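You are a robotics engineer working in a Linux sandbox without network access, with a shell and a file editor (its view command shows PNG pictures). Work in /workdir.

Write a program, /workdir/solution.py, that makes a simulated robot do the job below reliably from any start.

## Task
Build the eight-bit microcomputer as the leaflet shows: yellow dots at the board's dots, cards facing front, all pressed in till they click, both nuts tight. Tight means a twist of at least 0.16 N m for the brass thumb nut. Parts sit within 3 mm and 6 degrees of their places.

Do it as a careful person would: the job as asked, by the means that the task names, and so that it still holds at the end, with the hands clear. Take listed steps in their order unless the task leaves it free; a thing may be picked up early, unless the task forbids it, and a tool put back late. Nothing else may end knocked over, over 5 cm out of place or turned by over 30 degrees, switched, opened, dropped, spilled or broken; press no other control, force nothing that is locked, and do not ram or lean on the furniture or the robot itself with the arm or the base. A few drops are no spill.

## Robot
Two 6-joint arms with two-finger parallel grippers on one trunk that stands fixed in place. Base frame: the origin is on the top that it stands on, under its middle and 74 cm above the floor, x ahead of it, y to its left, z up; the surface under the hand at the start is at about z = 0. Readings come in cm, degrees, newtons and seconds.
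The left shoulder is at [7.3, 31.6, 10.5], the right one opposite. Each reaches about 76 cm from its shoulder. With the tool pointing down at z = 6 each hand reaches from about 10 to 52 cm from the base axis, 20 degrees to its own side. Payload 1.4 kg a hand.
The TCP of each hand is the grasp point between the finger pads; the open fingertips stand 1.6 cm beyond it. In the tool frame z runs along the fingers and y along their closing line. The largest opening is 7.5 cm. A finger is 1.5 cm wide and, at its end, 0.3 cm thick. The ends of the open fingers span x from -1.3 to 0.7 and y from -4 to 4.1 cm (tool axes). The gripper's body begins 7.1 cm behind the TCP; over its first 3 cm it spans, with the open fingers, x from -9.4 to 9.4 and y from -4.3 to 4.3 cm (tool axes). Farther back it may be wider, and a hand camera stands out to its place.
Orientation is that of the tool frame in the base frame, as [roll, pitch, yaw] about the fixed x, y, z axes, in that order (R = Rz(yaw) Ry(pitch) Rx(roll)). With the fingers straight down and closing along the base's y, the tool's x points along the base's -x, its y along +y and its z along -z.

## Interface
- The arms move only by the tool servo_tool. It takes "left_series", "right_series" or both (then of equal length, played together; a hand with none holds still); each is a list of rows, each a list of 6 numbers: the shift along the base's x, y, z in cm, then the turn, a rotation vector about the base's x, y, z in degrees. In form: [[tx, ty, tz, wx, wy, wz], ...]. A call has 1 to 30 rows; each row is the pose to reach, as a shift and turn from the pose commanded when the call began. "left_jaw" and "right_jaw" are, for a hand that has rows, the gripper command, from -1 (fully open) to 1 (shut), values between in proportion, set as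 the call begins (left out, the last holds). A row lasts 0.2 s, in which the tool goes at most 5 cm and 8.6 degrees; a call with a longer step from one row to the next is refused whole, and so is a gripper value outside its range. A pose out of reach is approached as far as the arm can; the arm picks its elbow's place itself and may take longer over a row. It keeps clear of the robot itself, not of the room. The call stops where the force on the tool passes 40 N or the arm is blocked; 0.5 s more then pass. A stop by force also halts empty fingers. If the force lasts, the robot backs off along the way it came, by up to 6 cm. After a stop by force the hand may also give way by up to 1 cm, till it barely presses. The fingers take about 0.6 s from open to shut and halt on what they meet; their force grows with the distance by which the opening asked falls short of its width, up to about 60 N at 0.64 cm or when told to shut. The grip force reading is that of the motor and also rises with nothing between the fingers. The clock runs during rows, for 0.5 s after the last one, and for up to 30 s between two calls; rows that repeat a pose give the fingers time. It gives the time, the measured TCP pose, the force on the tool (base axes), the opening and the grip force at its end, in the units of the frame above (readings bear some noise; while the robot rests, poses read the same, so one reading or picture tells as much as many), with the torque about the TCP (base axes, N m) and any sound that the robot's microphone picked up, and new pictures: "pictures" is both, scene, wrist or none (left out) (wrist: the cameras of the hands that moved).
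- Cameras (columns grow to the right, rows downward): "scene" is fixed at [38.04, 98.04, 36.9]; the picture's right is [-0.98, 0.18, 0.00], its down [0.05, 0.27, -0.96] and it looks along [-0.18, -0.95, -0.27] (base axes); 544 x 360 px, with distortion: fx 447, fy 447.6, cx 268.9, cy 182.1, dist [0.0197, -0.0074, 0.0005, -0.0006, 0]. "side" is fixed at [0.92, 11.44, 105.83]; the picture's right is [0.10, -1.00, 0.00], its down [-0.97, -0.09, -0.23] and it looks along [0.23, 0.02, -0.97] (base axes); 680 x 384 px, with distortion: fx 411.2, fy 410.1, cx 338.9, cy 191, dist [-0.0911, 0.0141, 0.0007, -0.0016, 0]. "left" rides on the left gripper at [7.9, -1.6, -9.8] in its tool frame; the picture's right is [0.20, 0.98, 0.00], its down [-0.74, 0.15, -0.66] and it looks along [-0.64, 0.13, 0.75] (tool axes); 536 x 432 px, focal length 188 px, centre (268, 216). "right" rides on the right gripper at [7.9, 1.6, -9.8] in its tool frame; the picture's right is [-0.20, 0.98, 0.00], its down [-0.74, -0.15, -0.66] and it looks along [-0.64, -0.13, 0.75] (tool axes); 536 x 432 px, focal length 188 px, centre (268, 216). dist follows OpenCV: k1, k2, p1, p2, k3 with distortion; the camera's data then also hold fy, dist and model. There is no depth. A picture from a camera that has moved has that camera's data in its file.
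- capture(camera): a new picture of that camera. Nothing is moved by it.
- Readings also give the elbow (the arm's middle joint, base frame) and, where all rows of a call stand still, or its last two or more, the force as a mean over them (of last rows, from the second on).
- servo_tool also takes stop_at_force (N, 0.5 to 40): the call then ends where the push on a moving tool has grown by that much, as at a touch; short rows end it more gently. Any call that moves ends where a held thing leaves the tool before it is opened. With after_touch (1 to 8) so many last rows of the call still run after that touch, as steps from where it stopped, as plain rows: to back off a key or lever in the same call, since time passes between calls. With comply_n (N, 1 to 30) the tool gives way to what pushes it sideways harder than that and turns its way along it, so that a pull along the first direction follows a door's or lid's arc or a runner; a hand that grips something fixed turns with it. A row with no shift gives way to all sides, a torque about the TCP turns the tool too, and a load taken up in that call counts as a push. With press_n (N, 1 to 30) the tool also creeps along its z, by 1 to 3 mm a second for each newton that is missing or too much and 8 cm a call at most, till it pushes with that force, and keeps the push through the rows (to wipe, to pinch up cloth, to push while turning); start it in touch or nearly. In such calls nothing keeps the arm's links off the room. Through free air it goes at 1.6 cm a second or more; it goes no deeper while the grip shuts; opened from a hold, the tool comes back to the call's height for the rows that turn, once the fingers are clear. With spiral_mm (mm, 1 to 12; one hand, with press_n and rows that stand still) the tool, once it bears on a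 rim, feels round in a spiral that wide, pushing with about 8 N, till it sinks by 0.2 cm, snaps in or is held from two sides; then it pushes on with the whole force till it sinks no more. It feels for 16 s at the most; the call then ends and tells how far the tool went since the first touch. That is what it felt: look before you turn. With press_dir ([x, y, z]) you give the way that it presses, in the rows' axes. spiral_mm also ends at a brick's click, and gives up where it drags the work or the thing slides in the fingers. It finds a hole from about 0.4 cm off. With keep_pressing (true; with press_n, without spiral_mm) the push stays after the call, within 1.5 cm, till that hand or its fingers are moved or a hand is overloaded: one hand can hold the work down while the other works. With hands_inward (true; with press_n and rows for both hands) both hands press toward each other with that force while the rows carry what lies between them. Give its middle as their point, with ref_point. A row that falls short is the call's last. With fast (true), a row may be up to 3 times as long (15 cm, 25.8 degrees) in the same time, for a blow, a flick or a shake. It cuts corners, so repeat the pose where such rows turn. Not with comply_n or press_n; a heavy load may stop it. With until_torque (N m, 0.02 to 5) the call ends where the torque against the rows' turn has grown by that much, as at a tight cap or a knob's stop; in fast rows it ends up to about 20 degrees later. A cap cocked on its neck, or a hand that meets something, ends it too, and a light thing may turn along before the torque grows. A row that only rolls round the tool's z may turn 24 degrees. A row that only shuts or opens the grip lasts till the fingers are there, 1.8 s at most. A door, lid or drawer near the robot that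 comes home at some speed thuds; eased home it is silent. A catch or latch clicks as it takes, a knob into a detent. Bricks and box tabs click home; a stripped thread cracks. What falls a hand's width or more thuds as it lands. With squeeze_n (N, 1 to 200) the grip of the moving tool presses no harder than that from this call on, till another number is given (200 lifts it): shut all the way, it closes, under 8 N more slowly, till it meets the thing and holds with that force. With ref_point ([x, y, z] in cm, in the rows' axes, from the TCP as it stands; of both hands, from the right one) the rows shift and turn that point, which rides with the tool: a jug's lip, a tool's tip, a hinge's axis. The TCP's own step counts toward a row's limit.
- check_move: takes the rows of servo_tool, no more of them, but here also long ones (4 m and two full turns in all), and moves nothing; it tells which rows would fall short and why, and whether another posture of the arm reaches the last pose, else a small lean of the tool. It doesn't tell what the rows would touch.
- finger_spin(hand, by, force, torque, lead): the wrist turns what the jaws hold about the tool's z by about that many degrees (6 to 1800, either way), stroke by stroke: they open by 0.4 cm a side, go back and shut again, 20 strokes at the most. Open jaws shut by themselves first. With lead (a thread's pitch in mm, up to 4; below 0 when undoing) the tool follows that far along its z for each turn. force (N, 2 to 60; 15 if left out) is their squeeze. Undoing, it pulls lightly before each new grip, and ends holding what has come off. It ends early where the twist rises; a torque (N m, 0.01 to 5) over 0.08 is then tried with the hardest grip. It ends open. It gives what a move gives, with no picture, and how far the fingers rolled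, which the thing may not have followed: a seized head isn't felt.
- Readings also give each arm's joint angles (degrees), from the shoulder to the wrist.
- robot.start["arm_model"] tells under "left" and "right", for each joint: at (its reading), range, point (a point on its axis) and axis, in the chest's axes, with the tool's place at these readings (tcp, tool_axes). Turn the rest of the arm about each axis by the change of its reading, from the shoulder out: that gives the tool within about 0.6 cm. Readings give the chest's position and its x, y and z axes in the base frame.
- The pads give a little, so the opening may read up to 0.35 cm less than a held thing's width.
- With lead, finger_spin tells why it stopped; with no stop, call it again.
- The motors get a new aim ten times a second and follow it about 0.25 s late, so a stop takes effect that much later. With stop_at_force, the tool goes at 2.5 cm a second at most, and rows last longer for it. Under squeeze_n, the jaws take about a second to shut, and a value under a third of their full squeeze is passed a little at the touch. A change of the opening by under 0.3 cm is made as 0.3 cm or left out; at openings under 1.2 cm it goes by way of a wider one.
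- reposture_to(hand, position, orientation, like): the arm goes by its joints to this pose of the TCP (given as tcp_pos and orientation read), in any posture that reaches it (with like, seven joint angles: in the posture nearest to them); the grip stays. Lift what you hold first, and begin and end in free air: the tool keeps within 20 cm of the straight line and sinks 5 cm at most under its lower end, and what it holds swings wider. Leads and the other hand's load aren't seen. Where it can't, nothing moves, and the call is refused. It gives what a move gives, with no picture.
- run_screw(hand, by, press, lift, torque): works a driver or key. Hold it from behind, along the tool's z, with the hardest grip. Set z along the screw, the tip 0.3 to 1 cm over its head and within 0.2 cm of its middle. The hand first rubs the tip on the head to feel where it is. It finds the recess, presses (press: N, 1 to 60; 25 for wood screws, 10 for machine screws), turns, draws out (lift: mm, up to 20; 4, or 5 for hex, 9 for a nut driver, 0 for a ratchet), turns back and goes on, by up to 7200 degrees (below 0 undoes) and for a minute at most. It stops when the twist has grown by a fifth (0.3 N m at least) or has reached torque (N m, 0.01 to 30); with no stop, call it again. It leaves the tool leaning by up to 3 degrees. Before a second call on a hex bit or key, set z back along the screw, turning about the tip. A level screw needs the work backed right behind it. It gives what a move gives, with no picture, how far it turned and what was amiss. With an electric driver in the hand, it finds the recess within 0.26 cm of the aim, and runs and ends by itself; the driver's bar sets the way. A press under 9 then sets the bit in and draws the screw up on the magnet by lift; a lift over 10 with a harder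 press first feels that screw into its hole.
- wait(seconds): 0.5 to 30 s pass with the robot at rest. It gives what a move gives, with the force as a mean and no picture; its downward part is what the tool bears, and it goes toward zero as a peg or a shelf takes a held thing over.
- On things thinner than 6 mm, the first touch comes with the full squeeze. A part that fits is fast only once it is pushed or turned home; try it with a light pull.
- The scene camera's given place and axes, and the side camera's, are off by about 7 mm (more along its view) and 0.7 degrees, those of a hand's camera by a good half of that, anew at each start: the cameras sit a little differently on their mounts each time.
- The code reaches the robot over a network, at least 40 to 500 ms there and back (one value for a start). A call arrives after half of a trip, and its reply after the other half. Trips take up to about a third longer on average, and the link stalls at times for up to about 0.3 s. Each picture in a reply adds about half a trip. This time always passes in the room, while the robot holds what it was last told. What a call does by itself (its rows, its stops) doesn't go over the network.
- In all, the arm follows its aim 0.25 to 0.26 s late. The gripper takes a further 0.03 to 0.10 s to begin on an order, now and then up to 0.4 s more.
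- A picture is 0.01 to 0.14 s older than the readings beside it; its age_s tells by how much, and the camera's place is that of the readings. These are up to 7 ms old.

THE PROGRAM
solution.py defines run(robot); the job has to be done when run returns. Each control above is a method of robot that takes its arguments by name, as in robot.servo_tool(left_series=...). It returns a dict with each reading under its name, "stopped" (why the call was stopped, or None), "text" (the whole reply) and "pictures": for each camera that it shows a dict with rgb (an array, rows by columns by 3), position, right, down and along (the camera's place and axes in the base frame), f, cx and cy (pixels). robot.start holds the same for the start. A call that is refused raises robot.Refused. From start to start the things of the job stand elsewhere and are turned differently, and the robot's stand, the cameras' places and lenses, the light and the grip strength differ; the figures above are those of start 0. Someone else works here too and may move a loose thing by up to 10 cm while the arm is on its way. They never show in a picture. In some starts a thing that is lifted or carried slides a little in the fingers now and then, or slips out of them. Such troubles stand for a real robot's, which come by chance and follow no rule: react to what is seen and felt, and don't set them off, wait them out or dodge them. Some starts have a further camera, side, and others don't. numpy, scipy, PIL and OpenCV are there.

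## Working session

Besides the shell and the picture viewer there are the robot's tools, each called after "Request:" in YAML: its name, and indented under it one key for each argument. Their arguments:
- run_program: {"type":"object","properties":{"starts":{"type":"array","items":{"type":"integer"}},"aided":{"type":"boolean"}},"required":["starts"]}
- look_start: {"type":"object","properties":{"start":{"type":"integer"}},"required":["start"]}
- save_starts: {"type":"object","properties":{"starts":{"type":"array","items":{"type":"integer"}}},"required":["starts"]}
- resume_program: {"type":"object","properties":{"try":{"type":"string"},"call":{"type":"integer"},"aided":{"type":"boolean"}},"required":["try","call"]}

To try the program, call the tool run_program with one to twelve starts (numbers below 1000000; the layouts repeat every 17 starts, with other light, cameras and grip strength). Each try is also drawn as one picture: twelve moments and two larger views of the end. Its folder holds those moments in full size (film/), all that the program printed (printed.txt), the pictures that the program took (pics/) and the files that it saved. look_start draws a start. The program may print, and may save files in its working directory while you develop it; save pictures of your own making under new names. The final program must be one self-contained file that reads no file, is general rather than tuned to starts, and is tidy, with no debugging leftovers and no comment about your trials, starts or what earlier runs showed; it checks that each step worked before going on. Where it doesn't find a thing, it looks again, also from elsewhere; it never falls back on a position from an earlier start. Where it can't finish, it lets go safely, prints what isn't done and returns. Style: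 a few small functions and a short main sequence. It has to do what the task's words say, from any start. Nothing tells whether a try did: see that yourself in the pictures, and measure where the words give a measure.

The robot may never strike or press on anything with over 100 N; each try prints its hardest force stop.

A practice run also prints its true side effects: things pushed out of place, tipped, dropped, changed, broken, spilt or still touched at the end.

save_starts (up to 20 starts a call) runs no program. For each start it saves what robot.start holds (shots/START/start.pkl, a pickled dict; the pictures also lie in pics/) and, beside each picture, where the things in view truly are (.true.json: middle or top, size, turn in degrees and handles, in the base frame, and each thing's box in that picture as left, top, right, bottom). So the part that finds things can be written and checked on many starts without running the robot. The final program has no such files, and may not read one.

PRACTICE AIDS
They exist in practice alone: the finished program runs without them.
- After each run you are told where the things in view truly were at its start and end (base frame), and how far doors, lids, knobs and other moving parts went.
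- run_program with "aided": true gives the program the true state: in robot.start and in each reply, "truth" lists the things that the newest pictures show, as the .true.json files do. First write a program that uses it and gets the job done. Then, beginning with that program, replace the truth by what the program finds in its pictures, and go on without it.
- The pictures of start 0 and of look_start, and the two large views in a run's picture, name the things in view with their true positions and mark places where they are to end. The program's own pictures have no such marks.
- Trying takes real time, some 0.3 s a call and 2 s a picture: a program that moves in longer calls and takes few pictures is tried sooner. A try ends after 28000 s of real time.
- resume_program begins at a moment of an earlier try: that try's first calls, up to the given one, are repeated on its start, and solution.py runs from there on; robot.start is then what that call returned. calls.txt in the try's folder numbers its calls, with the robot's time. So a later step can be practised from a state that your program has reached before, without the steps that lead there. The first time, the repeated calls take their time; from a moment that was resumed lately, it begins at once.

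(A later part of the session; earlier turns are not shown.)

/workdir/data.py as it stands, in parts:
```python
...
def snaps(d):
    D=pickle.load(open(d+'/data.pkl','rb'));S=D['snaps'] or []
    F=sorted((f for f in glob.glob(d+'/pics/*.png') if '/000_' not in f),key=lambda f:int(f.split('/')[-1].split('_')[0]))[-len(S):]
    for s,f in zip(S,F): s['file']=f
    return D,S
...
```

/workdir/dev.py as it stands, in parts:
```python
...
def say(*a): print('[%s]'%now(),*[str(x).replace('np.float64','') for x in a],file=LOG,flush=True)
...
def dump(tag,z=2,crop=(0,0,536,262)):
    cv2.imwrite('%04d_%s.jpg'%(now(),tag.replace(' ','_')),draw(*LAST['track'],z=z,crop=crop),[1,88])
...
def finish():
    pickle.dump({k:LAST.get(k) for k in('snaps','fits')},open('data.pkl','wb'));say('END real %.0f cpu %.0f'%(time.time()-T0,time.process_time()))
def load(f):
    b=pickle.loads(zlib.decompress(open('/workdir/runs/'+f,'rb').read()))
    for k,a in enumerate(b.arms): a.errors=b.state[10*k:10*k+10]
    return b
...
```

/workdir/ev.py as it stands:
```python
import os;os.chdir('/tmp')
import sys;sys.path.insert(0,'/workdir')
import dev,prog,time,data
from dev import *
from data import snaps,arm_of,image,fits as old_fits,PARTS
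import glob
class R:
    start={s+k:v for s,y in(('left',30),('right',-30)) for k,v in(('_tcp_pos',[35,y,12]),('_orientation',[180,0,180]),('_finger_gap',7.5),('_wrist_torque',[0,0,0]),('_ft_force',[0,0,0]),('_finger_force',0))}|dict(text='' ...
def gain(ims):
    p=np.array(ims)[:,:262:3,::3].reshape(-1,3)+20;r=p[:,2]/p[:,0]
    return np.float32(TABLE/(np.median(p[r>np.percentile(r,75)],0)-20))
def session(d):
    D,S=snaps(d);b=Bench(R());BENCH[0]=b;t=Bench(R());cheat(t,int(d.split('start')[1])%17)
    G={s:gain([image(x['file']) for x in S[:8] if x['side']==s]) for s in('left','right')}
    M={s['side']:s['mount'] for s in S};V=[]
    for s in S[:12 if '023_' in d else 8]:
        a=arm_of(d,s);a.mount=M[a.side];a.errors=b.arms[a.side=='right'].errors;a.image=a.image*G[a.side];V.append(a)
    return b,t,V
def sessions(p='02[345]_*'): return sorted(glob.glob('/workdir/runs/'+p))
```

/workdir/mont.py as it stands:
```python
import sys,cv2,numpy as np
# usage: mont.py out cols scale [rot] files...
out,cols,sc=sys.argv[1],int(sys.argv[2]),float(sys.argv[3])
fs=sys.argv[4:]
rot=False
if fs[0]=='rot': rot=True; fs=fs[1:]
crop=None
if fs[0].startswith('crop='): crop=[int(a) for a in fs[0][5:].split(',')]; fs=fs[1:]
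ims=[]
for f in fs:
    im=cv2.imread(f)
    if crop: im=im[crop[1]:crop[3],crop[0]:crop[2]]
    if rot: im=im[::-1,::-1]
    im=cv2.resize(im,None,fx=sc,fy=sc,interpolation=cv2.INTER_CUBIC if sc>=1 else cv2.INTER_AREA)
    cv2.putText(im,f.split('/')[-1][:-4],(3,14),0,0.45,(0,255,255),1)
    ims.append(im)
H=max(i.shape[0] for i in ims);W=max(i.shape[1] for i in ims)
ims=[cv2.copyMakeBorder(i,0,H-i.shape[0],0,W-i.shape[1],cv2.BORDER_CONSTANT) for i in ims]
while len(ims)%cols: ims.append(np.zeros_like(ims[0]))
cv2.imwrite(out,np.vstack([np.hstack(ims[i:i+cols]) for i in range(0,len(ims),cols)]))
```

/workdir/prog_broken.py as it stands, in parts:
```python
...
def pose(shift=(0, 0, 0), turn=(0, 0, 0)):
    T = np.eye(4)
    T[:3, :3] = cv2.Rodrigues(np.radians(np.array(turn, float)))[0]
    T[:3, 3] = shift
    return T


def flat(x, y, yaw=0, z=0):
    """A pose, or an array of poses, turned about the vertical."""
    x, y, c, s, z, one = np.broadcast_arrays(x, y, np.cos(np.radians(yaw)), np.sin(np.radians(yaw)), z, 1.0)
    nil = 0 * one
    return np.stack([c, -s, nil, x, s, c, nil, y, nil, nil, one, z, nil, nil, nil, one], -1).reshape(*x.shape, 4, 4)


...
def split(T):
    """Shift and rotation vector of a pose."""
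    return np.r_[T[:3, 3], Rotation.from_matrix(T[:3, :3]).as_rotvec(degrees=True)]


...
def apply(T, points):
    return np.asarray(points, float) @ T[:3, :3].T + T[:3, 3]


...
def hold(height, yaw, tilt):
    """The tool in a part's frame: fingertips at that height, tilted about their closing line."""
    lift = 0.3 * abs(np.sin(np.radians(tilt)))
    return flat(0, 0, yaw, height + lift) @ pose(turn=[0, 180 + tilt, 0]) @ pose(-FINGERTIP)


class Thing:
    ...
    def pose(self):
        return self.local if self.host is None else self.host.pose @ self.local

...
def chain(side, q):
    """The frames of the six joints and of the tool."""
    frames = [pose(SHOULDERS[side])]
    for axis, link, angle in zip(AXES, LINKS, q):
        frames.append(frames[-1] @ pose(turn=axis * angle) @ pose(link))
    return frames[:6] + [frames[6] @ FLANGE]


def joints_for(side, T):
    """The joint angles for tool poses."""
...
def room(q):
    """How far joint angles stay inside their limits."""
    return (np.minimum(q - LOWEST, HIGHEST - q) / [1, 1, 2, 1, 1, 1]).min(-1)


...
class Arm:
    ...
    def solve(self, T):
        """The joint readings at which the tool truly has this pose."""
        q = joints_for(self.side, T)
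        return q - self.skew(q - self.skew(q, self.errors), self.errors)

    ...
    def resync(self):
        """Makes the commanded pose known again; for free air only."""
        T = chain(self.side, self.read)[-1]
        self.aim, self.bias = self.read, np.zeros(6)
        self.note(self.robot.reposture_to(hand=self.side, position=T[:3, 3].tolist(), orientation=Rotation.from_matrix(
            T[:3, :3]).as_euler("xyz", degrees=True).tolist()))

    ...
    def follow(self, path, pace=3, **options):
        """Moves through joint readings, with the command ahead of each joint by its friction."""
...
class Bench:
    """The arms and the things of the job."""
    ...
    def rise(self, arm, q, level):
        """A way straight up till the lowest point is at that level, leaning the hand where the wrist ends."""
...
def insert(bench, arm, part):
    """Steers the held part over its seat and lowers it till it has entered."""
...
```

View /workdir/v/m.jpg

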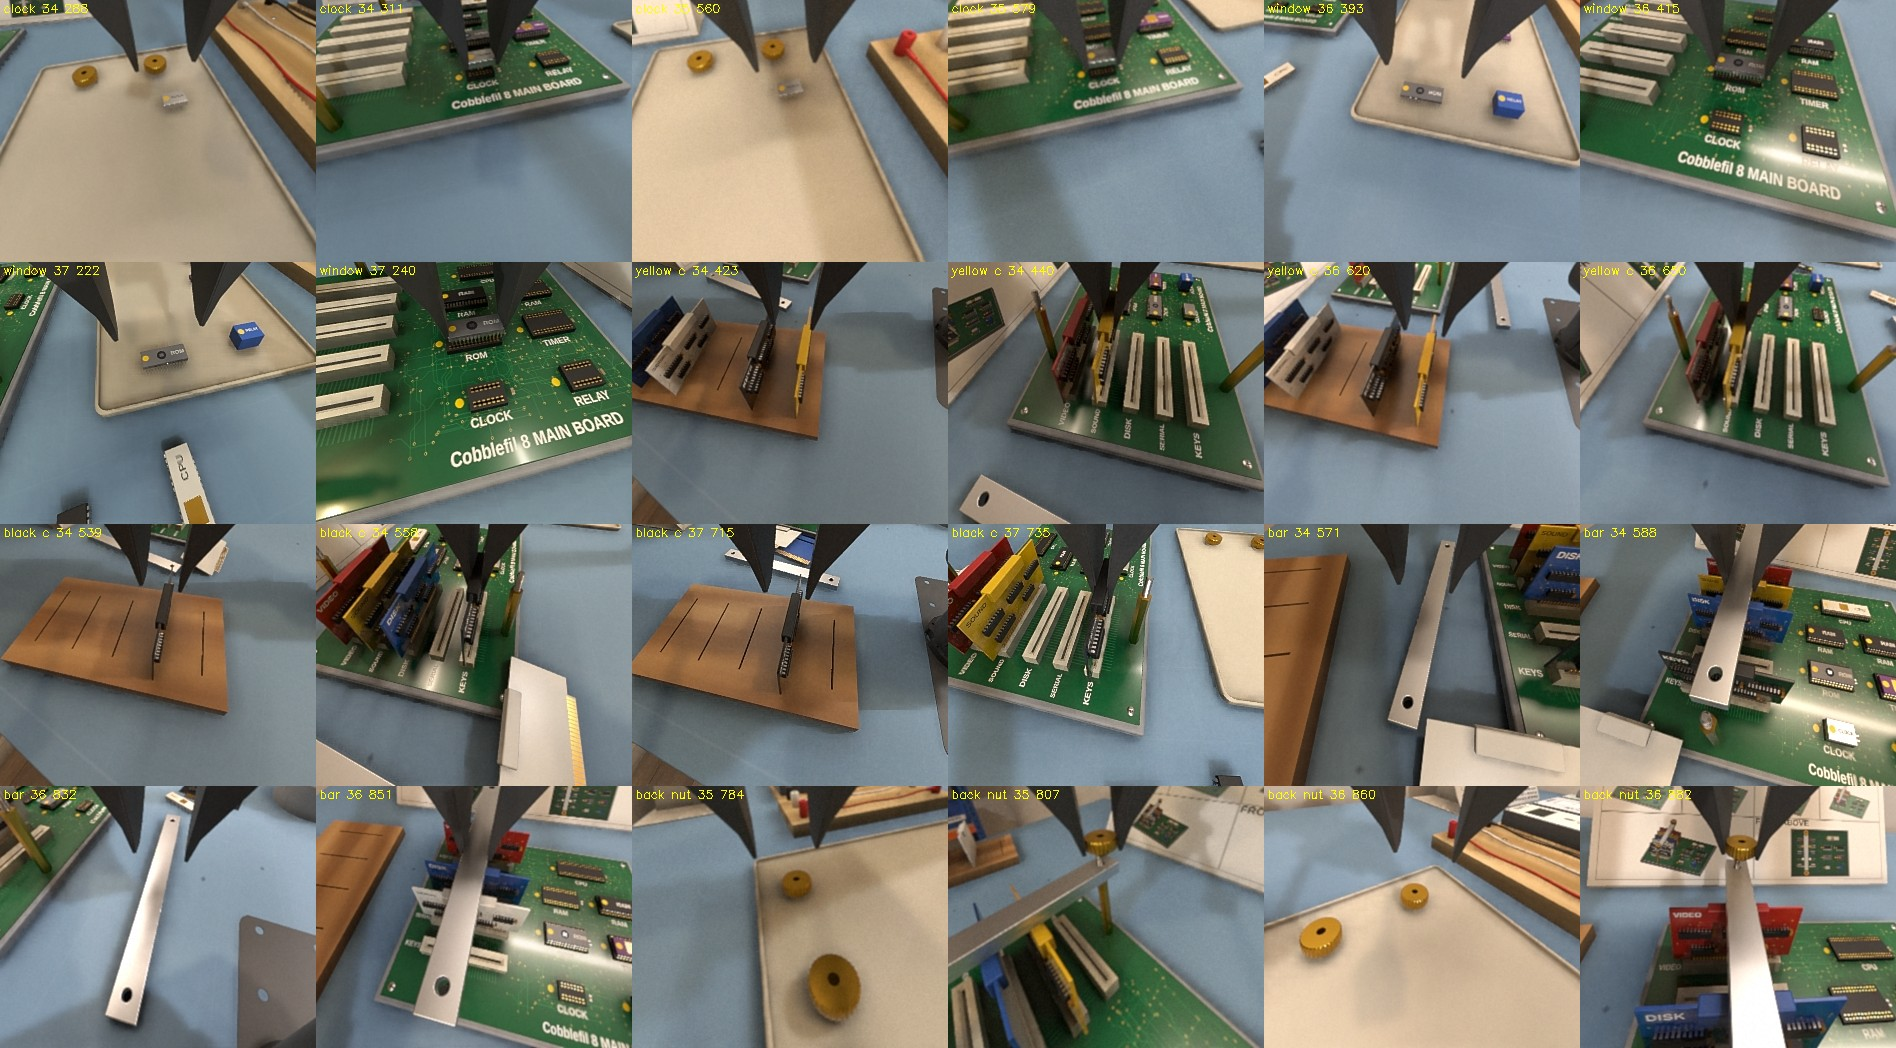

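```bash
cd /workdir; grep -h "!!" runs/02[45]_*/log.txt | sed 's/^\[[0-9]*\] *//' | sed 's/[0-9.]\+/N/g' | cut -c1-260 | sort | uniq -c | sort -rn | head -20; grep -n -B12 -A3 "robot's body" runs/024_start39/log.txt | cut -c1-220 | head -40
```

```text
     40 !! None ['heard: snap']
      4 !! stopped in row N (left hand): the torque grew by the amount asked; the commanded pose is now the measured one []
      4 !! None ['the left tool went since the first touch: [N, N, -N]']
      4 !! None ['the left tool went since the first touch: [-N, N, -N]']
      3 !! stopped in row N (left hand): the force on the tool passed its limit at N N (the readings are from after the stop); the commanded pose is now the measured one ['heard: snap']
      3 !! None ['the right tool went since the first touch: [-N, N, N]']
      3 !! None ['the left tool went since the first touch: [N, N, N]']
      3 !! None ['heard: pop']
      3 !! None ["left hand out of reach, approached as far as the arm can: row N (row N: the arm would meet the robot's body; short by N cm and N degrees)"]
      2 !! stopped in row N (left hand): it sank and bears again, or is held from two sides; the commanded pose is now the measured one ['the left tool went since the first touch: [N, N, -N]']
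      2 !! stopped in row N (left hand): it sank and bears again, or is held from two sides; the commanded pose is now the measured one ['the left tool went since the first touch: [N, -N, -N]']
      2 !! None ['the right tool went since the first touch: [N, N, N]']
      2 !! None ['heard: thud']
      1 !! stopped in row N (right hand): the torque grew by the amount asked; the commanded pose is now the measured one []
      1 !! stopped in row N (left hand): the held thing left the tool; the commanded pose is now the measured one []
      1 !! None ['the right tool went since the first touch: [N, N, -N]']
      1 !! None ['the left tool went since the first touch: [N, -N, -N]']
      1 !! None ['the left tool went since the first touch: [-N, -N, N]']
      1 !! None ['the left tool went since the first touch: [-N, -N, -N]']
```

```bash
cd /workdir; grep -n -B8 -A3 "robot's body" runs/02[45]_*/log.txt | cut -c1-230 | head -30; grep -h "robot's body" runs/0*/log.txt | wc -l; cat > /tmp/b.py <<'E'
import sys;sys.path.insert(0,'/workdir')
from ev import *
for d in ('024_start39',):
    D,S=snaps('/workdir/runs/'+d)
    for s in S[-14:]:
        F=chain(s['side'],s['read']);print(s['n'],s['side'],s['read'],F[-1][:3,3],F[3][:3,3])
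E
python /tmp/b.py
```

```text
runs/024_start34/log.txt-503-[663]    settle 1 [ 0.02  0.01 -0.03] [-0.14  0.02  0.04] bias [-0.1   0.31 -0.29  0.57 -0.07 -0.2 ]
runs/024_start34/log.txt-504-[664]    see tray (0,) q 0.47 [-0.05 -0.03 -0.01  0.07  0.01 -0.2 ]
runs/024_start34/log.txt-505-[664]    see front nut q 0.24 [ 0.03 -0.   -0.   -0.   -0.    0.  ] 
runs/024_start34/log.txt-506-[666]    grip 2.28 60.1
runs/024_start34/log.txt-507-[667]  insert
runs/024_start34/log.txt-508-[671]    see board (24,) q 0.07 [-0.  0.  0.  0. -0.  0.]
runs/024_start34/log.txt-509-[671] SETBACK the board is not where it was
runs/024_start34/log.txt-510-[673]  set_down
runs/024_start34/log.txt:511:[676]   !! None ["left hand out of reach, approached as far as the arm can: row 1 (row 1: the arm would meet the robot's body; short by 0.9 cm and 1.0 degrees)"]
runs/024_start34/log.txt:512:[677]   !! None ["left hand out of reach, approached as far as the arm can: row 1 (row 1: the arm would meet the robot's body; short by 0.6 cm and 2.0 degrees)"]
runs/024_start34/log.txt:513:[678]   !! None ["left hand out of reach, approached as far as the arm can: row 7 (row 7: the arm would meet the robot's body; short by 0.4 cm and 1.0 degrees)"]
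runs/024_start34/log.txt-514-[685]    settle 10 [ 0.94 -0.45  2.85] [-1.14 -2.69 -0.04] bias [ 0.99  3.    3.   -3.   -1.92 -0.1 ]
runs/024_start34/log.txt-515-[692] END real 919 cpu 59
3
818 left [-18.79   8.16  97.45  74.11  88.6   -0.99] [31.36 21.72 11.77] [35.31 20.03 35.82]
833 right [ 39.91  32.36  76.56  75.34 112.32 102.07] [38.45 -5.9   6.11] [37.64 -3.53 30.53]
835 right [ 38.94  32.39  82.15  69.12 112.32 100.76] [38.71 -6.55  3.65] [37.83 -4.28 28.08]
838 right [ 38.73  32.72  85.28  65.87 112.49 100.74] [38.6  -6.89  2.09] [37.77 -4.52 26.51]
843 right [ 38.93  33.05  84.78  66.25 112.45 100.82] [38.56 -6.73  2.08] [37.79 -4.32 26.5 ]
850 right [79.8  44.24 39.08 70.54 88.88  4.05] [14.35 20.01 14.73] [13.8  13.36 38.23]
852 right [79.51 43.16 44.04 66.61 88.84  4.77] [14.58 20.18 13.46] [14.06 13.5  36.95]
857 right [79.21 42.47 46.34 64.88 88.56  4.59] [14.77 20.15 13.01] [14.27 13.41 36.48]
859 right [79.65 42.14 46.74 64.74 89.06  4.98] [14.49 20.13 13.09] [13.92 13.37 36.56]
865 right [79.53 42.2  46.21 64.9  88.9   4.59] [14.59 20.2  13.3 ] [14.   13.33 36.73]
875 right [79.5  42.2  46.72 65.17 88.65  4.87] [14.48 19.96 13.  ] [14.04 13.38 36.52]
877 right [79.54 41.09 49.89 62.29 88.64  4.87] [14.47 20.13 12.55] [13.98 13.22 35.97]
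887 left [-29.88 -22.7  119.9   86.48  88.44 -44.98] [15.27 21.61 13.88] [20.63 21.6  37.74]
890 left [-29.94 -22.69 126.36  80.5   89.06 -44.7 ] [15.14 21.48 11.11] [20.77 21.5  34.9 ]
```

```bash
cd /workdir; ls runs/024_start34 | grep -v jpg | tr '\n' ' '; tail -14 runs/024_start34/calls.txt | cut -c1-250; ls runs/024_start34/film; python mont.py v/m.jpg 2 1 $(ls runs/024_start34/film/* | tail -2)
```

```text
calls.txt data.pkl film film.png log.txt pics printed.txt solution.py state_112.pkl state_159.pkl state_200.pkl state_24.pkl state_284.pkl state_334.pkl state_377.pkl state_418.pkl state_450.pkl state_478.pkl state_534.pkl state_567.pkl state_595.pkl state_652.pkl state_66.pkl 679 1172.7 s servo_tool
680 1174.9 s servo_tool
681 1177.0 s servo_tool
682 1179.2 s servo_tool
683 1181.3 s servo_tool
684 1183.5 s servo_tool
685 1185.7 s servo_tool
686 1187.4 s servo_tool
687 1190.4 s servo_tool
688 1192.0 s servo_tool
689 1193.7 s servo_tool
690 1199.2 s servo_tool
691 1201.9 s servo_tool
692 1203.3 s servo_tool
00_0s.png
01_43s.png
02_96s.png
03_138s.png
04_194s.png
05_272s.png
06_421s.png
07_581s.png
08_720s.png
09_849s.png
10_1045s.png
11_1203s.png
```

View /workdir/v/m.jpg

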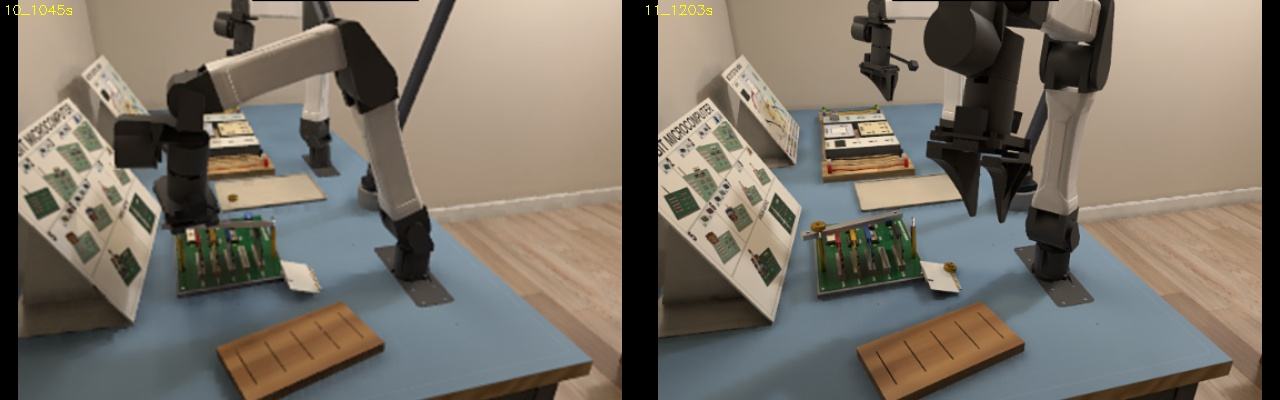

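```bash
cd /workdir; tail -42 runs/024_start39/log.txt | cut -c1-200; python mont.py v/m.jpg 2 1 $(ls runs/024_start39/film/* | tail -2)
```

```text
[828] FIT front nut real 1460 cpu 63
[828]  plan front nut right tilt 25 [ 39.74  33.7   83.83  66.99 112.38 101.82] None 5.0s
[828]  pick
[833]    see tray (24,) q 0.45 [ 0.5   0.36 -0.04  0.1   0.26 -0.04]
[833]    see front nut q 0.47 [-0.06 -0.19  0.    0.01  0.01 -0.  ] 
[835]    see tray (0,) q 0.42 [ 0.19  0.11  0.04  0.05 -0.11 -0.2 ]
[835]    see front nut q 0.37 [-0.01 -0.01  0.    0.02  0.01 -0.  ] 
[837]    settle 2 [-0.05  0.02  0.05] [-0.18 -0.01 -0.02] bias [-0.19  0.06  0.25 -0.13 -0.49 -0.35]
[838]    see tray (0,) q 0.37 [-0.2  -0.12 -0.05  0.02  0.01  0.26]
[838]    see front nut q 0.44 [ 0.03  0.05 -0.    0.01  0.01 -0.  ] 
[842]    settle 4 [-0.01 -0.04  0.08] [ 0.07 -0.01  0.  ] bias [-0.04  0.34  0.25  0.09 -0.4  -0.12]
[843]    see tray (0,) q 0.40 [-0.03  0.   -0.02 -0.06 -0.04 -0.01]
[843]    see front nut q 0.46 [-0.01  0.   -0.    0.    0.01  0.  ] 
[845]    grip 2.28 50.9
[846]  insert
[850]    see board (24,) q 0.29 [ 0.01 -0.18  0.22 -0.1   0.35 -0.43]
[850]    see front nut q 0.23 [-0.08 -0.04 -0.04  0.12 -0.2   0.  ] rel [  0.12  -0.08   2.87  -0.23  -0.42 135.68] true [ 0.65 -0.2   3.1 ] tilt 1
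[852]    see board (0,) q 0.30 [ 0.07  0.22  0.06 -0.14 -0.11 -0.35]
[852]    see front nut q 0.22 [-0.02 -0.01 -0.01  0.03 -0.06  0.  ] rel [ -0.01  -0.14   1.52   0.04  -0.08 135.1 ] true [ 0.45 -0.2   1.8 ] tilt 0
[856]    settle 4 [ 0.05 -0.03 -0.04] [-0.14 -0.11 -0.03] bias [-0.21 -0.2  -0.11  0.25  0.01 -0.07]
[857]    see board (0,) q 0.29 [ 0.03 -0.15  0.03  0.21  0.01  0.17]
[857]    see front nut q 0.15 [-0.  0.  0. -0.  0.  0.] rel [ -0.03   0.25   1.06   0.01   0.41 134.92] true [0.46 0.2  1.3 ] tilt 1
[858]    settle 1 [-0.02  0.02  0.04] [ 0.05 -0.16  0.2 ] bias [-0.21 -0.2  -0.11  0.25  0.01 -0.07]
[859]    see board (0,) q 0.28 [-0.16  0.03  0.13  0.05  0.3  -0.06]
[859]    see front nut q 0.21 [-0.02 -0.01 -0.01 -0.01  0.03  0.  ] rel [  0.12  -0.05   0.98  -0.22  -0.02 134.86] true [ 0.55 -0.1   1.2 ] tilt 1
[864]    settle 5 [ 0.05 -0.04  0.09] [-0.08 -0.1  -0.14] bias [-0.33  0.02 -0.79  0.6  -0.15 -0.28]
[865]    see board (0,) q 0.28 [ 0.26 -0.07 -0.08 -0.2  -0.31  0.03]
[865]    see front nut q 0.21 [ 0.03  0.02  0.02  0.06 -0.11  0.  ] rel [ -0.21   0.1    1.29   0.75  -0.03 135.13] true [0.36 0.   1.6 ] tilt 0
[874]    settle 9 [-0.03 -0.06 -0.11] [-0.15  0.18  0.12] bias [-0.23  0.02 -0.61  0.49 -0.06 -0.08]
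[875]    see board (0,) q 0.29 [ 0.02  0.01 -0.06  0.06 -0.2  -0.  ]
[875]    see front nut q 0.21 [-0.02 -0.01 -0.01  0.   -0.    0.  ] rel [  0.1   -0.04   1.07  -0.06   0.38 134.95] true [ 0.55 -0.1   1.3 ] tilt 1
[877]    see board (0,) q 0.29 [-0.16  0.01  0.06 -0.03  0.3   0.03]
[877]    see front nut q 0.17 [ 0.01  0.01  0.01  0.   -0.01  0.  ] rel [ -0.    -0.05   0.52   0.6    0.42 134.97] true [ 0.55 -0.1   0.8 ] tilt 0
[879]   !! None ['heard: thud']
[880]  tighten
[880]  strokes left 126 tilt 0
[887]    see board (24,) q 0.47 [ 0.1   0.12 -0.17  0.53 -0.8   0.19]
[889]    settle 2 [-0.04 -0.03 -0.09] [-0.01 -0.09  0.21] bias [-0.17  0.91  0.56 -0.07 -0.13 -0.26]
[890]    see board (0,) q 0.49 [ 0.07  0.04  0.04 -0.01 -0.09  0.17]
[892]    grip 0.42 50.8
[892] SETBACK the front nut is not on its stud
[898] END real 1591 cpu 74
```

View /workdir/v/m.jpg

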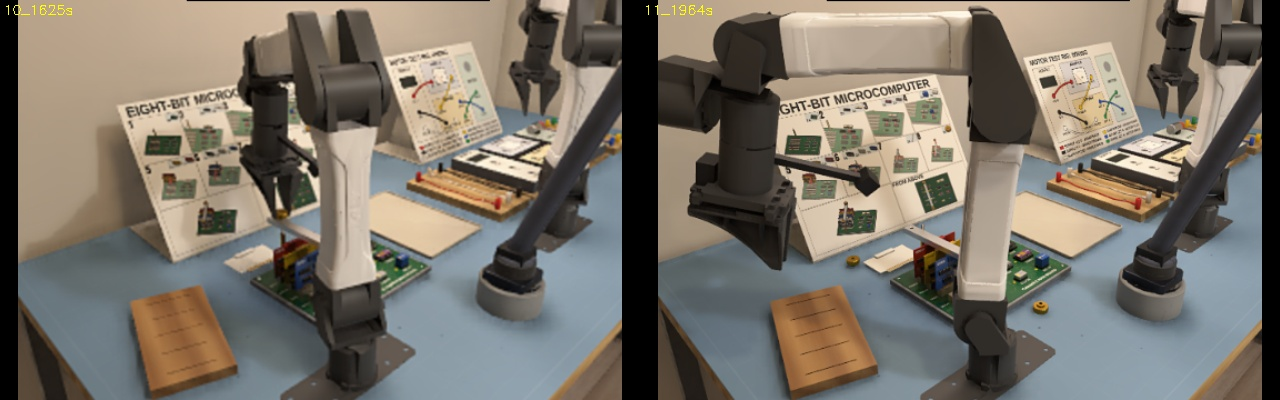

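```bash
cd /workdir; cat > solution.py <<'E'
import sys; sys.path.insert(0,'/workdir')
from dev import *
import re
def run(robot):
  try:
    b=Bench(robot);a=b.arms[0];a.resync();a.follow(b.rise(a,a.read,15.5));a.follow([a.solve(flat(6,30,0)@pose([28,0,15],[0,180,0]))])
    now=chain('left',a.aim)[-1];out=[]
    for swing in (-40,):
     for h in (0.8,4,9.5,14):
      for yaw in range(0,360,45):
        for tilt in (-35,-15,0,15,35):
            Ts=[flat(6,30,swing)@pose([r,0,0])@hold(h,yaw,tilt) for r in np.arange(28,5,-1.)]
            ok=[room(joints_for('left',T))>1 for T in Ts]
            Ts=[T for T,o in zip(Ts,ok) if o]
            if len(Ts)<3: continue
            rows=[np.r_[T[:3,3]-now[:3,3],split(T@inv(now))[3:]].tolist() for T in Ts]
            try: t=robot.check_move(left_series=rows)['text']
            except robot.Refused as e: t='REF '+str(e)
            out.append((h,yaw,tilt,Ts,t))
    for y in (0,):
     for h in (0.8,9.5):
      for yaw in range(0,360,45):
        for tilt in (-25,0,25):
            Ts=[pose([x,8,0])@hold(h,yaw,tilt) for x in np.arange(24,-4,-1.)]
            Ts=[T for T in Ts if room(joints_for('left',T))>1]
            if len(Ts)<3: continue
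            rows=[np.r_[T[:3,3]-now[:3,3],split(T@inv(now))[3:]].tolist() for T in Ts]
            try: t=robot.check_move(left_series=rows)['text']
            except robot.Refused as e: t='REF '+str(e)
            out.append((h,yaw,tilt,Ts,t))
    pickle.dump(out,open('body.pkl','wb'))
  except Exception: say(traceback.format_exc());print('crash')
  finally: finish()
E
```

```text
(no output)
```

Request:
run_program:
  starts: [0]

```text
start 0: the program ran to its end; ended at 48 s after 149 calls; force stops 0; side effects: none; picture: runs/026_start0/film.png
truly, at the start (base frame, cm): green main board middle [38.1, 14.7, 4.9], turned -89.0 degrees; hold-down bar middle [38.1, 32.6, 0.5], turned -96.0 degrees; white processor chip middle [29.2, -10.0, 0.8], turned -89.0 degrees; black memory chip middle [19.8, -17.1, 0.8], turned -89.0 degrees; black memory chip middle [24.4, -9.8, 0.8], turned -89.0 degrees; grey window chip middle [14.8, -10.0, 0.8], turned -89.0 degrees; purple timer chip middle [24.6, -17.0, 0.8], turned -89.0 degrees; silver clock module middle [29.4, -17.4, 0.9], turned -89.0 degrees; blue relay middle [15.0, -17.2, 1.3], turned -89.0 degrees; red circuit card middle [30.4, 45.1, 3.9], turned -75.0 degrees; yellow circuit card middle [22.3, 42.9, 3.9], turned -75.0 degrees; blue circuit card middle [38.5, 47.3, 3.9], turned -75.0 degrees; white circuit card middle [34.5, 46.2, 3.9], turned -75.0 degrees; black circuit card middle [26.4, 44.0, 3.9], turned -75.0 degrees; brass thumb nut middle [34.2, -16.5, 1.1], turned -89.0 degrees; brass thumb nut middle [34.0, -9.3, 1.1], turned -89.0 degrees
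truly, at the end (base frame, cm): green main board middle [38.1, 14.7, 4.9], turned -89.0 degrees; hold-down bar middle [38.1, 32.6, 0.5], turned -96.0 degrees; white processor chip middle [29.2, -10.0, 0.8], turned -89.0 degrees; black memory chip middle [19.8, -17.1, 0.8], turned -89.0 degrees; black memory chip middle [24.4, -9.8, 0.8], turned -89.0 degrees; grey window chip middle [14.8, -10.0, 0.8], turned -89.0 degrees; purple timer chip middle [24.6, -17.0, 0.8], turned -89.0 degrees; silver clock module middle [29.4, -17.4, 0.9], turned -89.0 degrees; blue relay middle [15.0, -17.2, 1.3], turned -89.0 degrees; red circuit card middle [30.4, 45.1, 3.9], turned -75.0 degrees; yellow circuit card middle [22.3, 42.9, 3.9], turned -75.0 degrees; blue circuit card middle [38.5, 47.3, 3.9], turned -75.0 degrees; white circuit card middle [34.5, 46.2, 3.9], turned -75.0 degrees; black circuit card middle [26.4, 44.0, 3.9], turned -75.0 degrees; brass thumb nut middle [34.2, -16.5, 1.1], turned -89.0 degrees; brass thumb nut middle [34.0, -9.3, 1.1], turned -89.0 degrees
```

```bash
cd /workdir; cat runs/026_start0/log.txt | tail -3; cat > /tmp/b.py <<'E'
import sys;sys.path.insert(0,'/workdir')
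from ev import *
import re
O=pickle.load(open('/workdir/runs/026_start0/body.pkl','rb'));print(len(O));print(O[3][-1][:900])
b=Bench(R());a=b.arms[0]
for h,yaw,tilt,Ts,t in O:
    m=re.search(r"row (\d+): the arm would meet",t)
    k=int(m[1])-1 if m else len(Ts)-1
    T=Ts[k];q=joints_for('left',T);f=apply(T,FINGERTIP);F=chain('left',q)
    P=apply(T,HAND);d=norm(P[:,:2]-[6,30],axis=1);j=d.argmin()
    A,B=F[0][:3,3],F[1][:3,3];u=np.clip((P-A)@(B-A)/26.4**2,-.3,1);du=norm(P-A-u[:,None]*(B-A),axis=1)
    if m: print(h,yaw,tilt,'HIT' if m else 'ok ',f[:2].round(0),'r %.0f'%norm(f[:2]-[6,30]),q.round(0),'hand d %.1f z %.0f'%(d[j],P[j,2]),'upper %.1f'%du.min(),'post %.1f'%norm(P[:,:2],axis=1).min())
E
python /tmp/b.py | cut -c1-900 | head -70
```

```text
[149] END real 53 cpu 2
146
left hand would fall short: row 17, 18, 19, 20, 21, 22, 23 (row 17: the arm would meet the robot's body; short by 0.7 cm and 0.0 degrees; no clear posture reaches the last pose from here)
0.8 0 -35 HIT [23. 16.] r 22 [-40. -35. 156.  24.  90.  -0.] hand d 6.4 z 6 upper 7.7 post 20.9
0.8 0 -15 HIT [21. 18.] r 19 [-40. -20. 143.  42.  90.   0.] hand d 6.2 z 11 upper 6.2 post 20.8
0.8 0 0 HIT [17. 20.] r 15 [-40. -13. 139.  53.  90.  -0.] hand d 5.5 z 14 upper 5.5 post 20.8
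0.8 0 15 HIT [15. 22.] r 12 [-40.  -2. 135.  62.  90.   0.] hand d 5.3 z 12 upper 5.4 post 20.8
0.8 0 35 HIT [11. 26.] r 7 [-40.  10. 136.  69.  90.  -0.] hand d 4.4 z 13 upper 5.3 post 20.9
0.8 45 -35 HIT [16. 22.] r 13 [-71. -45. 157.  59.  56. -73.] hand d 3.4 z 14 upper 3.4 post 16.0
0.8 45 -15 HIT [15. 22.] r 12 [-41. -39. 152.  56.  79. -45.] hand d 4.1 z 17 upper 4.3 post 17.3
0.8 45 0 HIT [13. 24.] r 9 [-25. -32. 150.  61.  90. -30.] hand d 2.2 z 10 upper 2.3 post 19.5
0.8 45 15 HIT [11. 26.] r 6 [-13. -20. 149.  65.  95. -17.] hand d 0.2 z 11 upper 0.7 post 21.7
0.8 90 -15 HIT [16. 22.] r 13 [-42. -30. 148.  63.  75. -92.] hand d 7.0 z 18 upper 8.0 post 13.3
0.8 90 0 HIT [15. 22.] r 12 [-20. -31. 150.  61.  90. -70.] hand d 6.1 z 13 upper 6.7 post 16.4
0.8 90 15 HIT [15. 22.] r 12 [ -3. -19. 148.  60. 102. -52.] hand d 6.5 z 13 upper 7.0 post 19.5
0.8 90 35 HIT [14. 24.] r 10 [ 15.   1. 145.  63. 109. -30.] hand d 5.7 z 12 upper 5.8 post 24.2
0.8 135 0 HIT [15. 22.] r 12 [ -20.  -42.  154.   68.   90. -115.] hand d 2.7 z 13 upper 4.0 post 17.2
0.8 135 15 HIT [18. 20.] r 16 [  -6.  -34.  155.   56.  105. -102.] hand d 5.4 z 11 upper 5.4 post 19.3
0.8 135 35 HIT [17. 21.] r 14 [ 28. -22. 161.  57. 122. -62.] hand d 4.0 z 9 upper 4.4 post 22.0
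0.8 225 0 HIT [15. 22.] r 12 [-60. -42. 154.  68.  90. 115.] hand d 2.7 z 13 upper 4.0 post 16.7
0.8 225 15 HIT [21. 17.] r 20 [-65. -24. 151.  48.  76. 110.] hand d 8.2 z 15 upper 8.3 post 13.1
0.8 225 35 HIT [22. 17.] r 21 [-82. -17. 157.  38.  55.  93.] hand d 8.9 z 6 upper 9.1 post 10.5
0.8 270 -15 HIT [15. 22.] r 12 [-38. -33. 150.  64. 105.  92.] hand d 6.0 z 18 upper 7.1 post 20.0
0.8 270 0 HIT [17. 21.] r 14 [-58. -25. 147.  58.  90.  72.] hand d 8.1 z 13 upper 8.5 post 17.4
0.8 270 15 HIT [17. 21.] r 14 [-73. -15. 145.  58.  77.  56.] hand d 8.3 z 13 upper 8.8 post 14.4
0.8 270 35 HIT [17. 21.] r 14 [-85.   5. 140.  61.  66.  39.] hand d 9.7 z 12 upper 9.7 post 10.9
0.8 315 -35 HIT [16. 22.] r 13 [ -9. -45. 157.  59. 124.  73.] hand d 3.4 z 14 upper 3.4 post 22.0
0.8 315 -15 HIT [15. 22.] r 12 [-39. -39. 152.  56. 101.  45.] hand d 4.1 z 17 upper 4.3 post 18.7
0.8 315 0 HIT [15. 22.] r 12 [-52. -23. 146.  57.  90.  33.] hand d 4.3 z 10 upper 4.4 post 15.9
0.8 315 15 HIT [14. 23.] r 11 [-60.  -8. 141.  61.  84.  24.] hand d 3.6 z 12 upper 3.8 post 13.2
0.8 315 35 HIT [14. 24.] r 10 [-67.  12. 133.  68.  80.  15.] hand d 5.2 z 13 upper 6.0 post 10.9
4 0 -35 HIT [23. 16.] r 22 [-40. -37. 150.  33.  90.  -0.] hand d 6.4 z 9 upper 6.4 post 20.9
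4 0 -15 HIT [20. 18.] r 18 [-40. -25. 139.  51.  90.  -0.] hand d 5.3 z 15 upper 6.1 post 20.9
4 0 0 HIT [17. 21.] r 14 [-40. -18. 135.  63.  90.  -0.] hand d 4.7 z 15 upper 5.2 post 20.9
4 0 15 HIT [14. 24.] r 10 [-40. -10. 134.  71.  90.  -0.] hand d 3.3 z 15 upper 5.5 post 20.9
4 0 35 HIT [12. 25.] r 8 [-40.   7. 130.  77.  90.  -0.] hand d 5.4 z 17 upper 8.2 post 20.8
4 45 -35 HIT [16. 22.] r 13 [-71. -46. 149.  67.  56. -73.] hand d 3.4 z 17 upper 4.9 post 16.0
4 45 -15 HIT [14. 23.] r 11 [-42. -43. 146.  66.  79. -46.] hand d 3.1 z 20 upper 3.7 post 17.8
4 45 0 HIT [13. 24.] r 9 [-25. -33. 144.  70.  90. -30.] hand d 2.2 z 13 upper 3.1 post 19.5
4 45 15 HIT [12. 25.] r 8 [-16. -19. 140.  72.  95. -20.] hand d 1.4 z 18 upper 4.2 post 20.8
4 45 35 HIT [11. 26.] r 6 [ -8.   0. 138.  76.  97. -11.] hand d 1.6 z 17 upper 6.0 post 23.2
4 90 -15 HIT [15. 22.] r 12 [-42. -35. 143.  73.  75. -92.] hand d 6.0 z 21 upper 8.1 post 13.2
4 90 0 HIT [15. 22.] r 12 [-20. -33. 143.  69.  90. -70.] hand d 6.1 z 17 upper 8.0 post 16.4
4 90 15 HIT [15. 22.] r 12 [ -3. -22. 142.  69. 102. -52.] hand d 6.5 z 17 upper 8.1 post 19.5
4 90 35 HIT [14. 23.] r 11 [ 12.  -4. 140.  72. 111. -32.] hand d 6.7 z 15 upper 7.6 post 24.2
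4 135 0 HIT [15. 22.] r 12 [ -20.  -42.  147.   76.   90. -115.] hand d 2.7 z 17 upper 4.8 post 17.2
4 135 15 HIT [19. 19.] r 17 [  -9.  -34.  148.   63.  105. -104.] hand d 6.0 z 14 upper 6.9 post 19.5
4 135 35 HIT [18. 20.] r 16 [ 19. -28. 155.  63. 124. -73.] hand d 5.3 z 12 upper 5.5 post 21.9
4 225 0 HIT [15. 22.] r 12 [-60. -42. 147.  76.  90. 115.] hand d 2.7 z 17 upper 4.8 post 16.7
4 225 15 HIT [20. 18.] r 18 [-69. -32. 147.  61.  76. 107.] hand d 6.7 z 14 upper 7.5 post 13.2
4 225 35 HIT [22. 17.] r 21 [-82. -23. 152.  49.  55.  93.] hand d 8.9 z 9 upper 8.9 post 10.5
4 270 -15 HIT [15. 22.] r 12 [-38. -35. 143.  73. 105.  92.] hand d 6.0 z 21 upper 8.1 post 20.0
4 270 0 HIT [15. 22.] r 12 [-60. -33. 143.  69.  90.  70.] hand d 6.1 z 21 upper 8.0 post 17.4
4 270 15 HIT [15. 22.] r 12 [-77. -22. 142.  69.  78.  52.] hand d 6.5 z 17 upper 8.1 post 13.8
4 270 35 HIT [16. 22.] r 13 [-87.  -1. 138.  71.  67.  37.] hand d 8.7 z 15 upper 9.4 post 10.5
4 315 -35 HIT [17. 21.] r 14 [-12. -44. 149.  63. 123.  69.] hand d 3.9 z 17 upper 5.6 post 21.9
4 315 -15 HIT [15. 22.] r 12 [-39. -40. 145.  64. 101.  45.] hand d 4.1 z 20 upper 4.2 post 18.7
4 315 0 HIT [14. 23.] r 11 [-53. -28. 141.  67.  90.  32.] hand d 3.6 z 13 upper 4.2 post 15.9
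4 315 15 HIT [14. 23.] r 11 [-60. -12. 135.  70.  84.  24.] hand d 3.6 z 15 upper 5.7 post 13.2
4 315 35 HIT [14. 23.] r 11 [-65.   9. 128.  77.  79.  16.] hand d 6.2 z 17 upper 8.8 post 11.2
9.5 0 -35 HIT [21. 18.] r 19 [-40. -46. 140.  51.  90.   0.] hand d 4.0 z 15 upper 5.6 post 20.9
9.5 0 -15 HIT [14. 23.] r 11 [-40. -43. 134.  74.  90.  -0.] hand d 0.3 z 16 upper 5.1 post 20.9
9.5 0 0 HIT [12. 25.] r 8 [-40. -34. 131.  82.  90.  -0.] hand d 1.0 z 18 upper 7.8 post 21.0
9.5 0 15 HIT [11. 26.] r 7 [-40. -20. 129.  87.  90.   0.] hand d 0.3 z 20 upper 9.7 post 20.8
9.5 45 -15 HIT [13. 24.] r 9 [-42. -46. 134.  81.  79. -46.] hand d 1.2 z 25 upper 6.6 post 18.9
9.5 45 0 HIT [13. 24.] r 9 [-25. -33. 131.  82.  90. -30.] hand d 2.2 z 18 upper 8.1 post 19.5
9.5 45 15 HIT [13. 24.] r 9 [-17. -19. 128.  85.  96. -22.] hand d 2.1 z 23 upper 9.8 post 20.4
9.5 90 0 HIT [14. 24.] r 10 [-16. -37. 133.  85.  90. -66.] hand d 4.1 z 22 upper 9.6 post 16.5
9.5 90 15 HIT [14. 24.] r 10 [  2. -28. 133.  85. 101. -47.] hand d 4.7 z 22 upper 9.7 post 19.6
9.5 135 15 HIT [17. 20.] r 15 [ -3. -39. 137.  80. 105. -99.] hand d 5.0 z 19 upper 8.1 post 19.1
9.5 135 35 HIT [20. 18.] r 18 [ 11. -31. 143.  72. 125. -82.] hand d 6.7 z 21 upper 8.2 post 22.0
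```

```bash
cd /workdir; cat > /tmp/b.py <<'E'
import sys;sys.path.insert(0,'/workdir')
from ev import *
import re
O=pickle.load(open('/workdir/runs/026_start0/body.pkl','rb'))
X=[];Y=[];I=[]
for h,yaw,tilt,Ts,t in O:
    m=re.search(r"row (\d+): the arm would meet",t);s=re.search(r"short: row ([\d, ]+) \(",t)
    bad=[int(a)-1 for a in s[1].split(',')] if s else []
    if bad and not m: print('other',h,yaw,tilt,t[:150]);continue
    for k,T in enumerate(Ts):
        if bad and k>bad[0]+1: break
        X.append(T);Y.append(k in bad);I.append((h,yaw,tilt,k))
X=np.array(X);Y=np.array(Y);print(len(Y),Y.sum())
P=np.array([apply(T,HAND) for T in X]);d=norm(P[...,:2]-[6,30],axis=2);post=norm(P[...,:2],axis=2).min(1)
for H in (4,6,8,10,12,14,16):
    c=np.hypot(d,np.maximum(P[...,2]-H,0)).min(1)
    print(H,'hit pct',np.percentile(c[Y],[50,80,90,95,100]),'ok lost',[(t,int((c[~Y]<t).sum()),int((c[Y]>=t).sum())) for t in (8,9,10,11,12)])
c=np.hypot(d,np.maximum(P[...,2]-12,0)).min(1)
for k in np.flatnonzero(Y&(c>9.5)): print(I[k],apply(X[k],FINGERTIP),joints_for('left',X[k]).round(),'%.1f %.1f'%(c[k],post[k]))
print(np.sort(post[~Y])[:10])
E
python /tmp/b.py | cut -c1-200 | head -60
```

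```text
other 0.8 135 0 left hand would fall short: row 1, 2, 3, 4, 5, 6, 7 (row 1: joint 6 at its end (1 is at the shoulder); short by 16.8 cm and 56.0 degrees; another post
other 0.8 180 -25 left hand would fall short: row 1, 2, 3, 4, 5, 6, 7, 8, 9, 10, 11, 12, 13, 14, 15, 16 (row 1: joint 6 at its end (1 is at the shoulder); short by 16.5
other 0.8 180 0 left hand would fall short: row 1, 2, 3, 4, 5, 6, 7, 8, 9, 10, 11, 12, 13, 14, 15, 16, 17, 18, 19, 20, 21, 22, 23, 24, 25 (row 1: joint 6 at its end (
other 0.8 180 25 left hand would fall short: row 1, 2, 3, 4, 5, 6, 7, 8, 9, 10, 11, 12, 13, 14, 15, 16, 17, 18, 19, 20, 21, 22, 23, 24, 25, 26, 27, 28 (row 1: joint 6 
other 9.5 135 0 left hand would fall short: row 1, 2, 3, 4, 5, 6, 7 (row 1: joint 6 at its end (1 is at the shoulder); short by 16.1 cm and 56.0 degrees; another post
other 9.5 135 25 left hand would fall short: row 1, 2, 3, 4, 5, 6, 7, 8, 9, 10, 11 (row 1: joint 6 at its end (1 is at the shoulder); short by 11.6 cm and 46.0 degrees
other 9.5 180 -25 left hand would fall short: row 1, 2, 3, 4, 5, 6, 7, 8, 9, 10, 11, 12, 13, 14, 15, 16 (row 1: joint 4 at its end (1 is at the shoulder); short by 18.9
other 9.5 180 0 left hand would fall short: row 1, 2, 3, 4, 5, 6, 7, 8, 9, 10, 11, 12, 13, 14, 15, 16, 17, 18, 19, 20, 21, 22, 23, 24, 25 (row 1: joint 6 at its end (
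other 9.5 180 25 left hand would fall short: row 1, 2, 3, 4, 5, 6, 7, 8, 9, 10, 11, 12, 13, 14, 15, 16, 17, 18, 19, 20, 21, 22, 23, 24, 25, 26, 27, 28 (row 1: joint 6 
2237 192
4 hit pct [11.02 15.01 18.81 20.89 24.26] ok lost [(8, 39, 154), (9, 79, 142), (10, 133, 116), (11, 201, 97), (12, 273, 71)]
6 hit pct [ 9.59 13.51 17.66 19.88 22.89] ok lost [(8, 79, 134), (9, 132, 113), (10, 195, 83), (11, 285, 67), (12, 389, 58)]
8 hit pct [ 8.72 12.07 16.76 18.99 21.58] ok lost [(8, 123, 112), (9, 187, 84), (10, 275, 62), (11, 392, 51), (12, 506, 41)]
10 hit pct [ 7.87 10.24 16.31 18.3  20.39] ok lost [(8, 174, 92), (9, 253, 58), (10, 367, 45), (11, 503, 38), (12, 637, 34)]
12 hit pct [ 6.74  9.79 16.08 17.77 19.4 ] ok lost [(8, 228, 63), (9, 324, 43), (10, 452, 38), (11, 601, 36), (12, 730, 34)]
14 hit pct [ 6.09  9.79 16.05 17.39 18.71] ok lost [(8, 293, 53), (9, 399, 42), (10, 529, 36), (11, 666, 36), (12, 792, 34)]
16 hit pct [ 5.49  9.59 15.87 17.09 18.7 ] ok lost [(8, 328, 53), (9, 440, 42), (10, 568, 36), (11, 699, 36), (12, 820, 34)]
(0.8, 270, 35, 14) [16.72 21.    0.97] [-85.   5. 140.  61.  66.  39.] 9.7 10.9
(0.8, 0, -25, 18) [6.   8.   0.93] [ -99.   -5.  132.   57.   65. -100.] 16.2 2.0
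(0.8, 0, -25, 19) [5.   8.   0.93] [-102.   -4.  131.   58.   66. -103.] 16.3 2.3
(0.8, 0, 0, 20) [4.  8.  0.8] [-84.  -6. 134.  52.  90. -84.] 16.3 3.7
(0.8, 0, 0, 21) [3.  8.  0.8] [-86.  -7. 134.  52.  90. -86.] 16.1 2.9
(0.8, 0, 25, 21) [3.   8.   0.93] [-68.   4. 133.  53. 113. -66.] 16.1 3.7
(0.8, 0, 25, 22) [2.   8.   0.93] [-71.   3. 134.  52. 113. -69.] 16.0 3.7
(0.8, 45, 25, 18) [6.   8.   0.93] [ -59.  -19.  153.   40.  114. -105.] 9.6 5.2
(0.8, 225, -25, 22) [2.   8.   0.93] [-94. -19. 144.  36. 106.  38.] 9.8 2.2
(0.8, 225, -25, 23) [1.   8.   0.93] [-97. -19. 144.  35. 105.  35.] 9.6 1.6
(0.8, 225, 0, 15) [9.  8.  0.8] [-90.   0. 128.  52.  90.  45.] 14.0 2.6
(0.8, 225, 0, 16) [8.  8.  0.8] [-93.   0. 128.  52.  90.  42.] 13.6 1.8
(0.8, 225, 25, 8) [16.    8.    0.93] [-87.  19. 115.  63.  72.  45.] 18.7 1.4
(0.8, 225, 25, 9) [15.    8.    0.93] [-89.  20. 115.  64.  72.  43.] 18.2 1.2
(0.8, 270, 0, 15) [9.  8.  0.8] [-84.   4. 124.  52.  90.   6.] 11.6 3.3
(0.8, 270, 0, 16) [8.  8.  0.8] [-86.   3. 125.  52.  90.   4.] 11.6 2.5
(0.8, 270, 25, 13) [11.    8.    0.93] [-82.  29. 102.  74.  86.   8.] 17.3 5.2
(0.8, 270, 25, 14) [10.    8.    0.93] [-83.  29. 102.  74.  87.   6.] 17.3 4.2
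(0.8, 315, -25, 19) [5.   8.   0.93] [-101.  -17.  142.   40.   70.  -53.] 12.1 3.2
(0.8, 315, -25, 20) [4.   8.   0.93] [-103.  -16.  141.   41.   69.  -56.] 12.7 2.5
(0.8, 315, 0, 18) [6.  8.  0.8] [-83.   1. 127.  52.  90. -38.] 12.9 4.5
(0.8, 315, 0, 19) [5.  8.  0.8] [-85.   1. 128.  52.  90. -40.] 13.2 4.0
(0.8, 315, 25, 18) [6.   8.   0.93] [-75.  23. 110.  69. 102. -27.] 15.6 5.0
(0.8, 315, 25, 19) [5.   8.   0.93] [-76.  22. 111.  68. 103. -29.] 15.7 4.0
(9.5, 0, -25, 20) [4.   8.   9.63] [-104.   -8.  114.   80.   66. -106.] 19.2 2.2
(9.5, 0, -25, 21) [3.   8.   9.63] [-107.   -7.  114.   81.   66. -109.] 19.4 2.0
(9.5, 0, 0, 26) [-2.   8.   9.5] [-99. -11. 117.  73.  90. -99.] 18.8 3.2
(9.5, 0, 0, 27) [-3.   8.   9.5] [-102.  -10.  117.   73.   90. -102.] 18.8 2.5
(9.5, 225, -25, 26) [-2.    8.    9.63] [-106.  -22.  126.   54.  102.   27.] 10.4 1.5
(9.5, 225, -25, 27) [-3.    8.    9.63] [-108.  -21.  126.   53.  101.   25.] 10.5 1.8
(9.5, 225, 0, 19) [5.  8.  9.5] [-99.  -4. 111.  72.  90.  36.] 14.1 0.3
(9.5, 225, 0, 20) [4.  8.  9.5] [-102.   -3.  111.   72.   90.   33.] 13.9 1.2
(9.5, 225, 25, 14) [10.    8.    9.63] [-98.  14. 101.  86.  75.  34.] 18.8 0.9
(9.5, 225, 25, 15) [9.   8.   9.63] [-100.   15.  100.   86.   76.   32.] 18.6 0.8
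(9.5, 270, 0, 19) [5.  8.  9.5] [-92.  -1. 109.  72.  90.  -2.] 14.2 1.1
(9.5, 270, 0, 20) [4.  8.  9.5] [-94.  -1. 109.  72.  90.  -4.] 14.1 0.9
(9.5, 315, -25, 24) [0.   8.   9.63] [-114.  -16.  121.   66.   67.  -67.] 15.6 1.6
(9.5, 315, -25, 25) [-1.    8.    9.63] [-116.  -15.  120.   66.   66.  -70.] 16.4 1.6
(9.5, 315, 0, 24) [0.  8.  9.5] [-96.  -4. 112.  72.  90. -51.] 16.8 1.2
(9.5, 315, 0, 25) [-1.   8.   9.5] [-99.  -4. 111.  72.  90. -54.] 17.4 1.0
(9.5, 315, 25, 3) [1.   8.   9.63] [-84.  14. 101.  85. 105. -36.] 19.0 0.6
(9.5, 315, 25, 4) [0.   8.   9.63] [-86.  13. 101.  85. 106. -38.] 19.3 0.6
[0.08 0.6  0.85 0.93 1.09 1.1  1.23 1.34 1.39 1.47]
```

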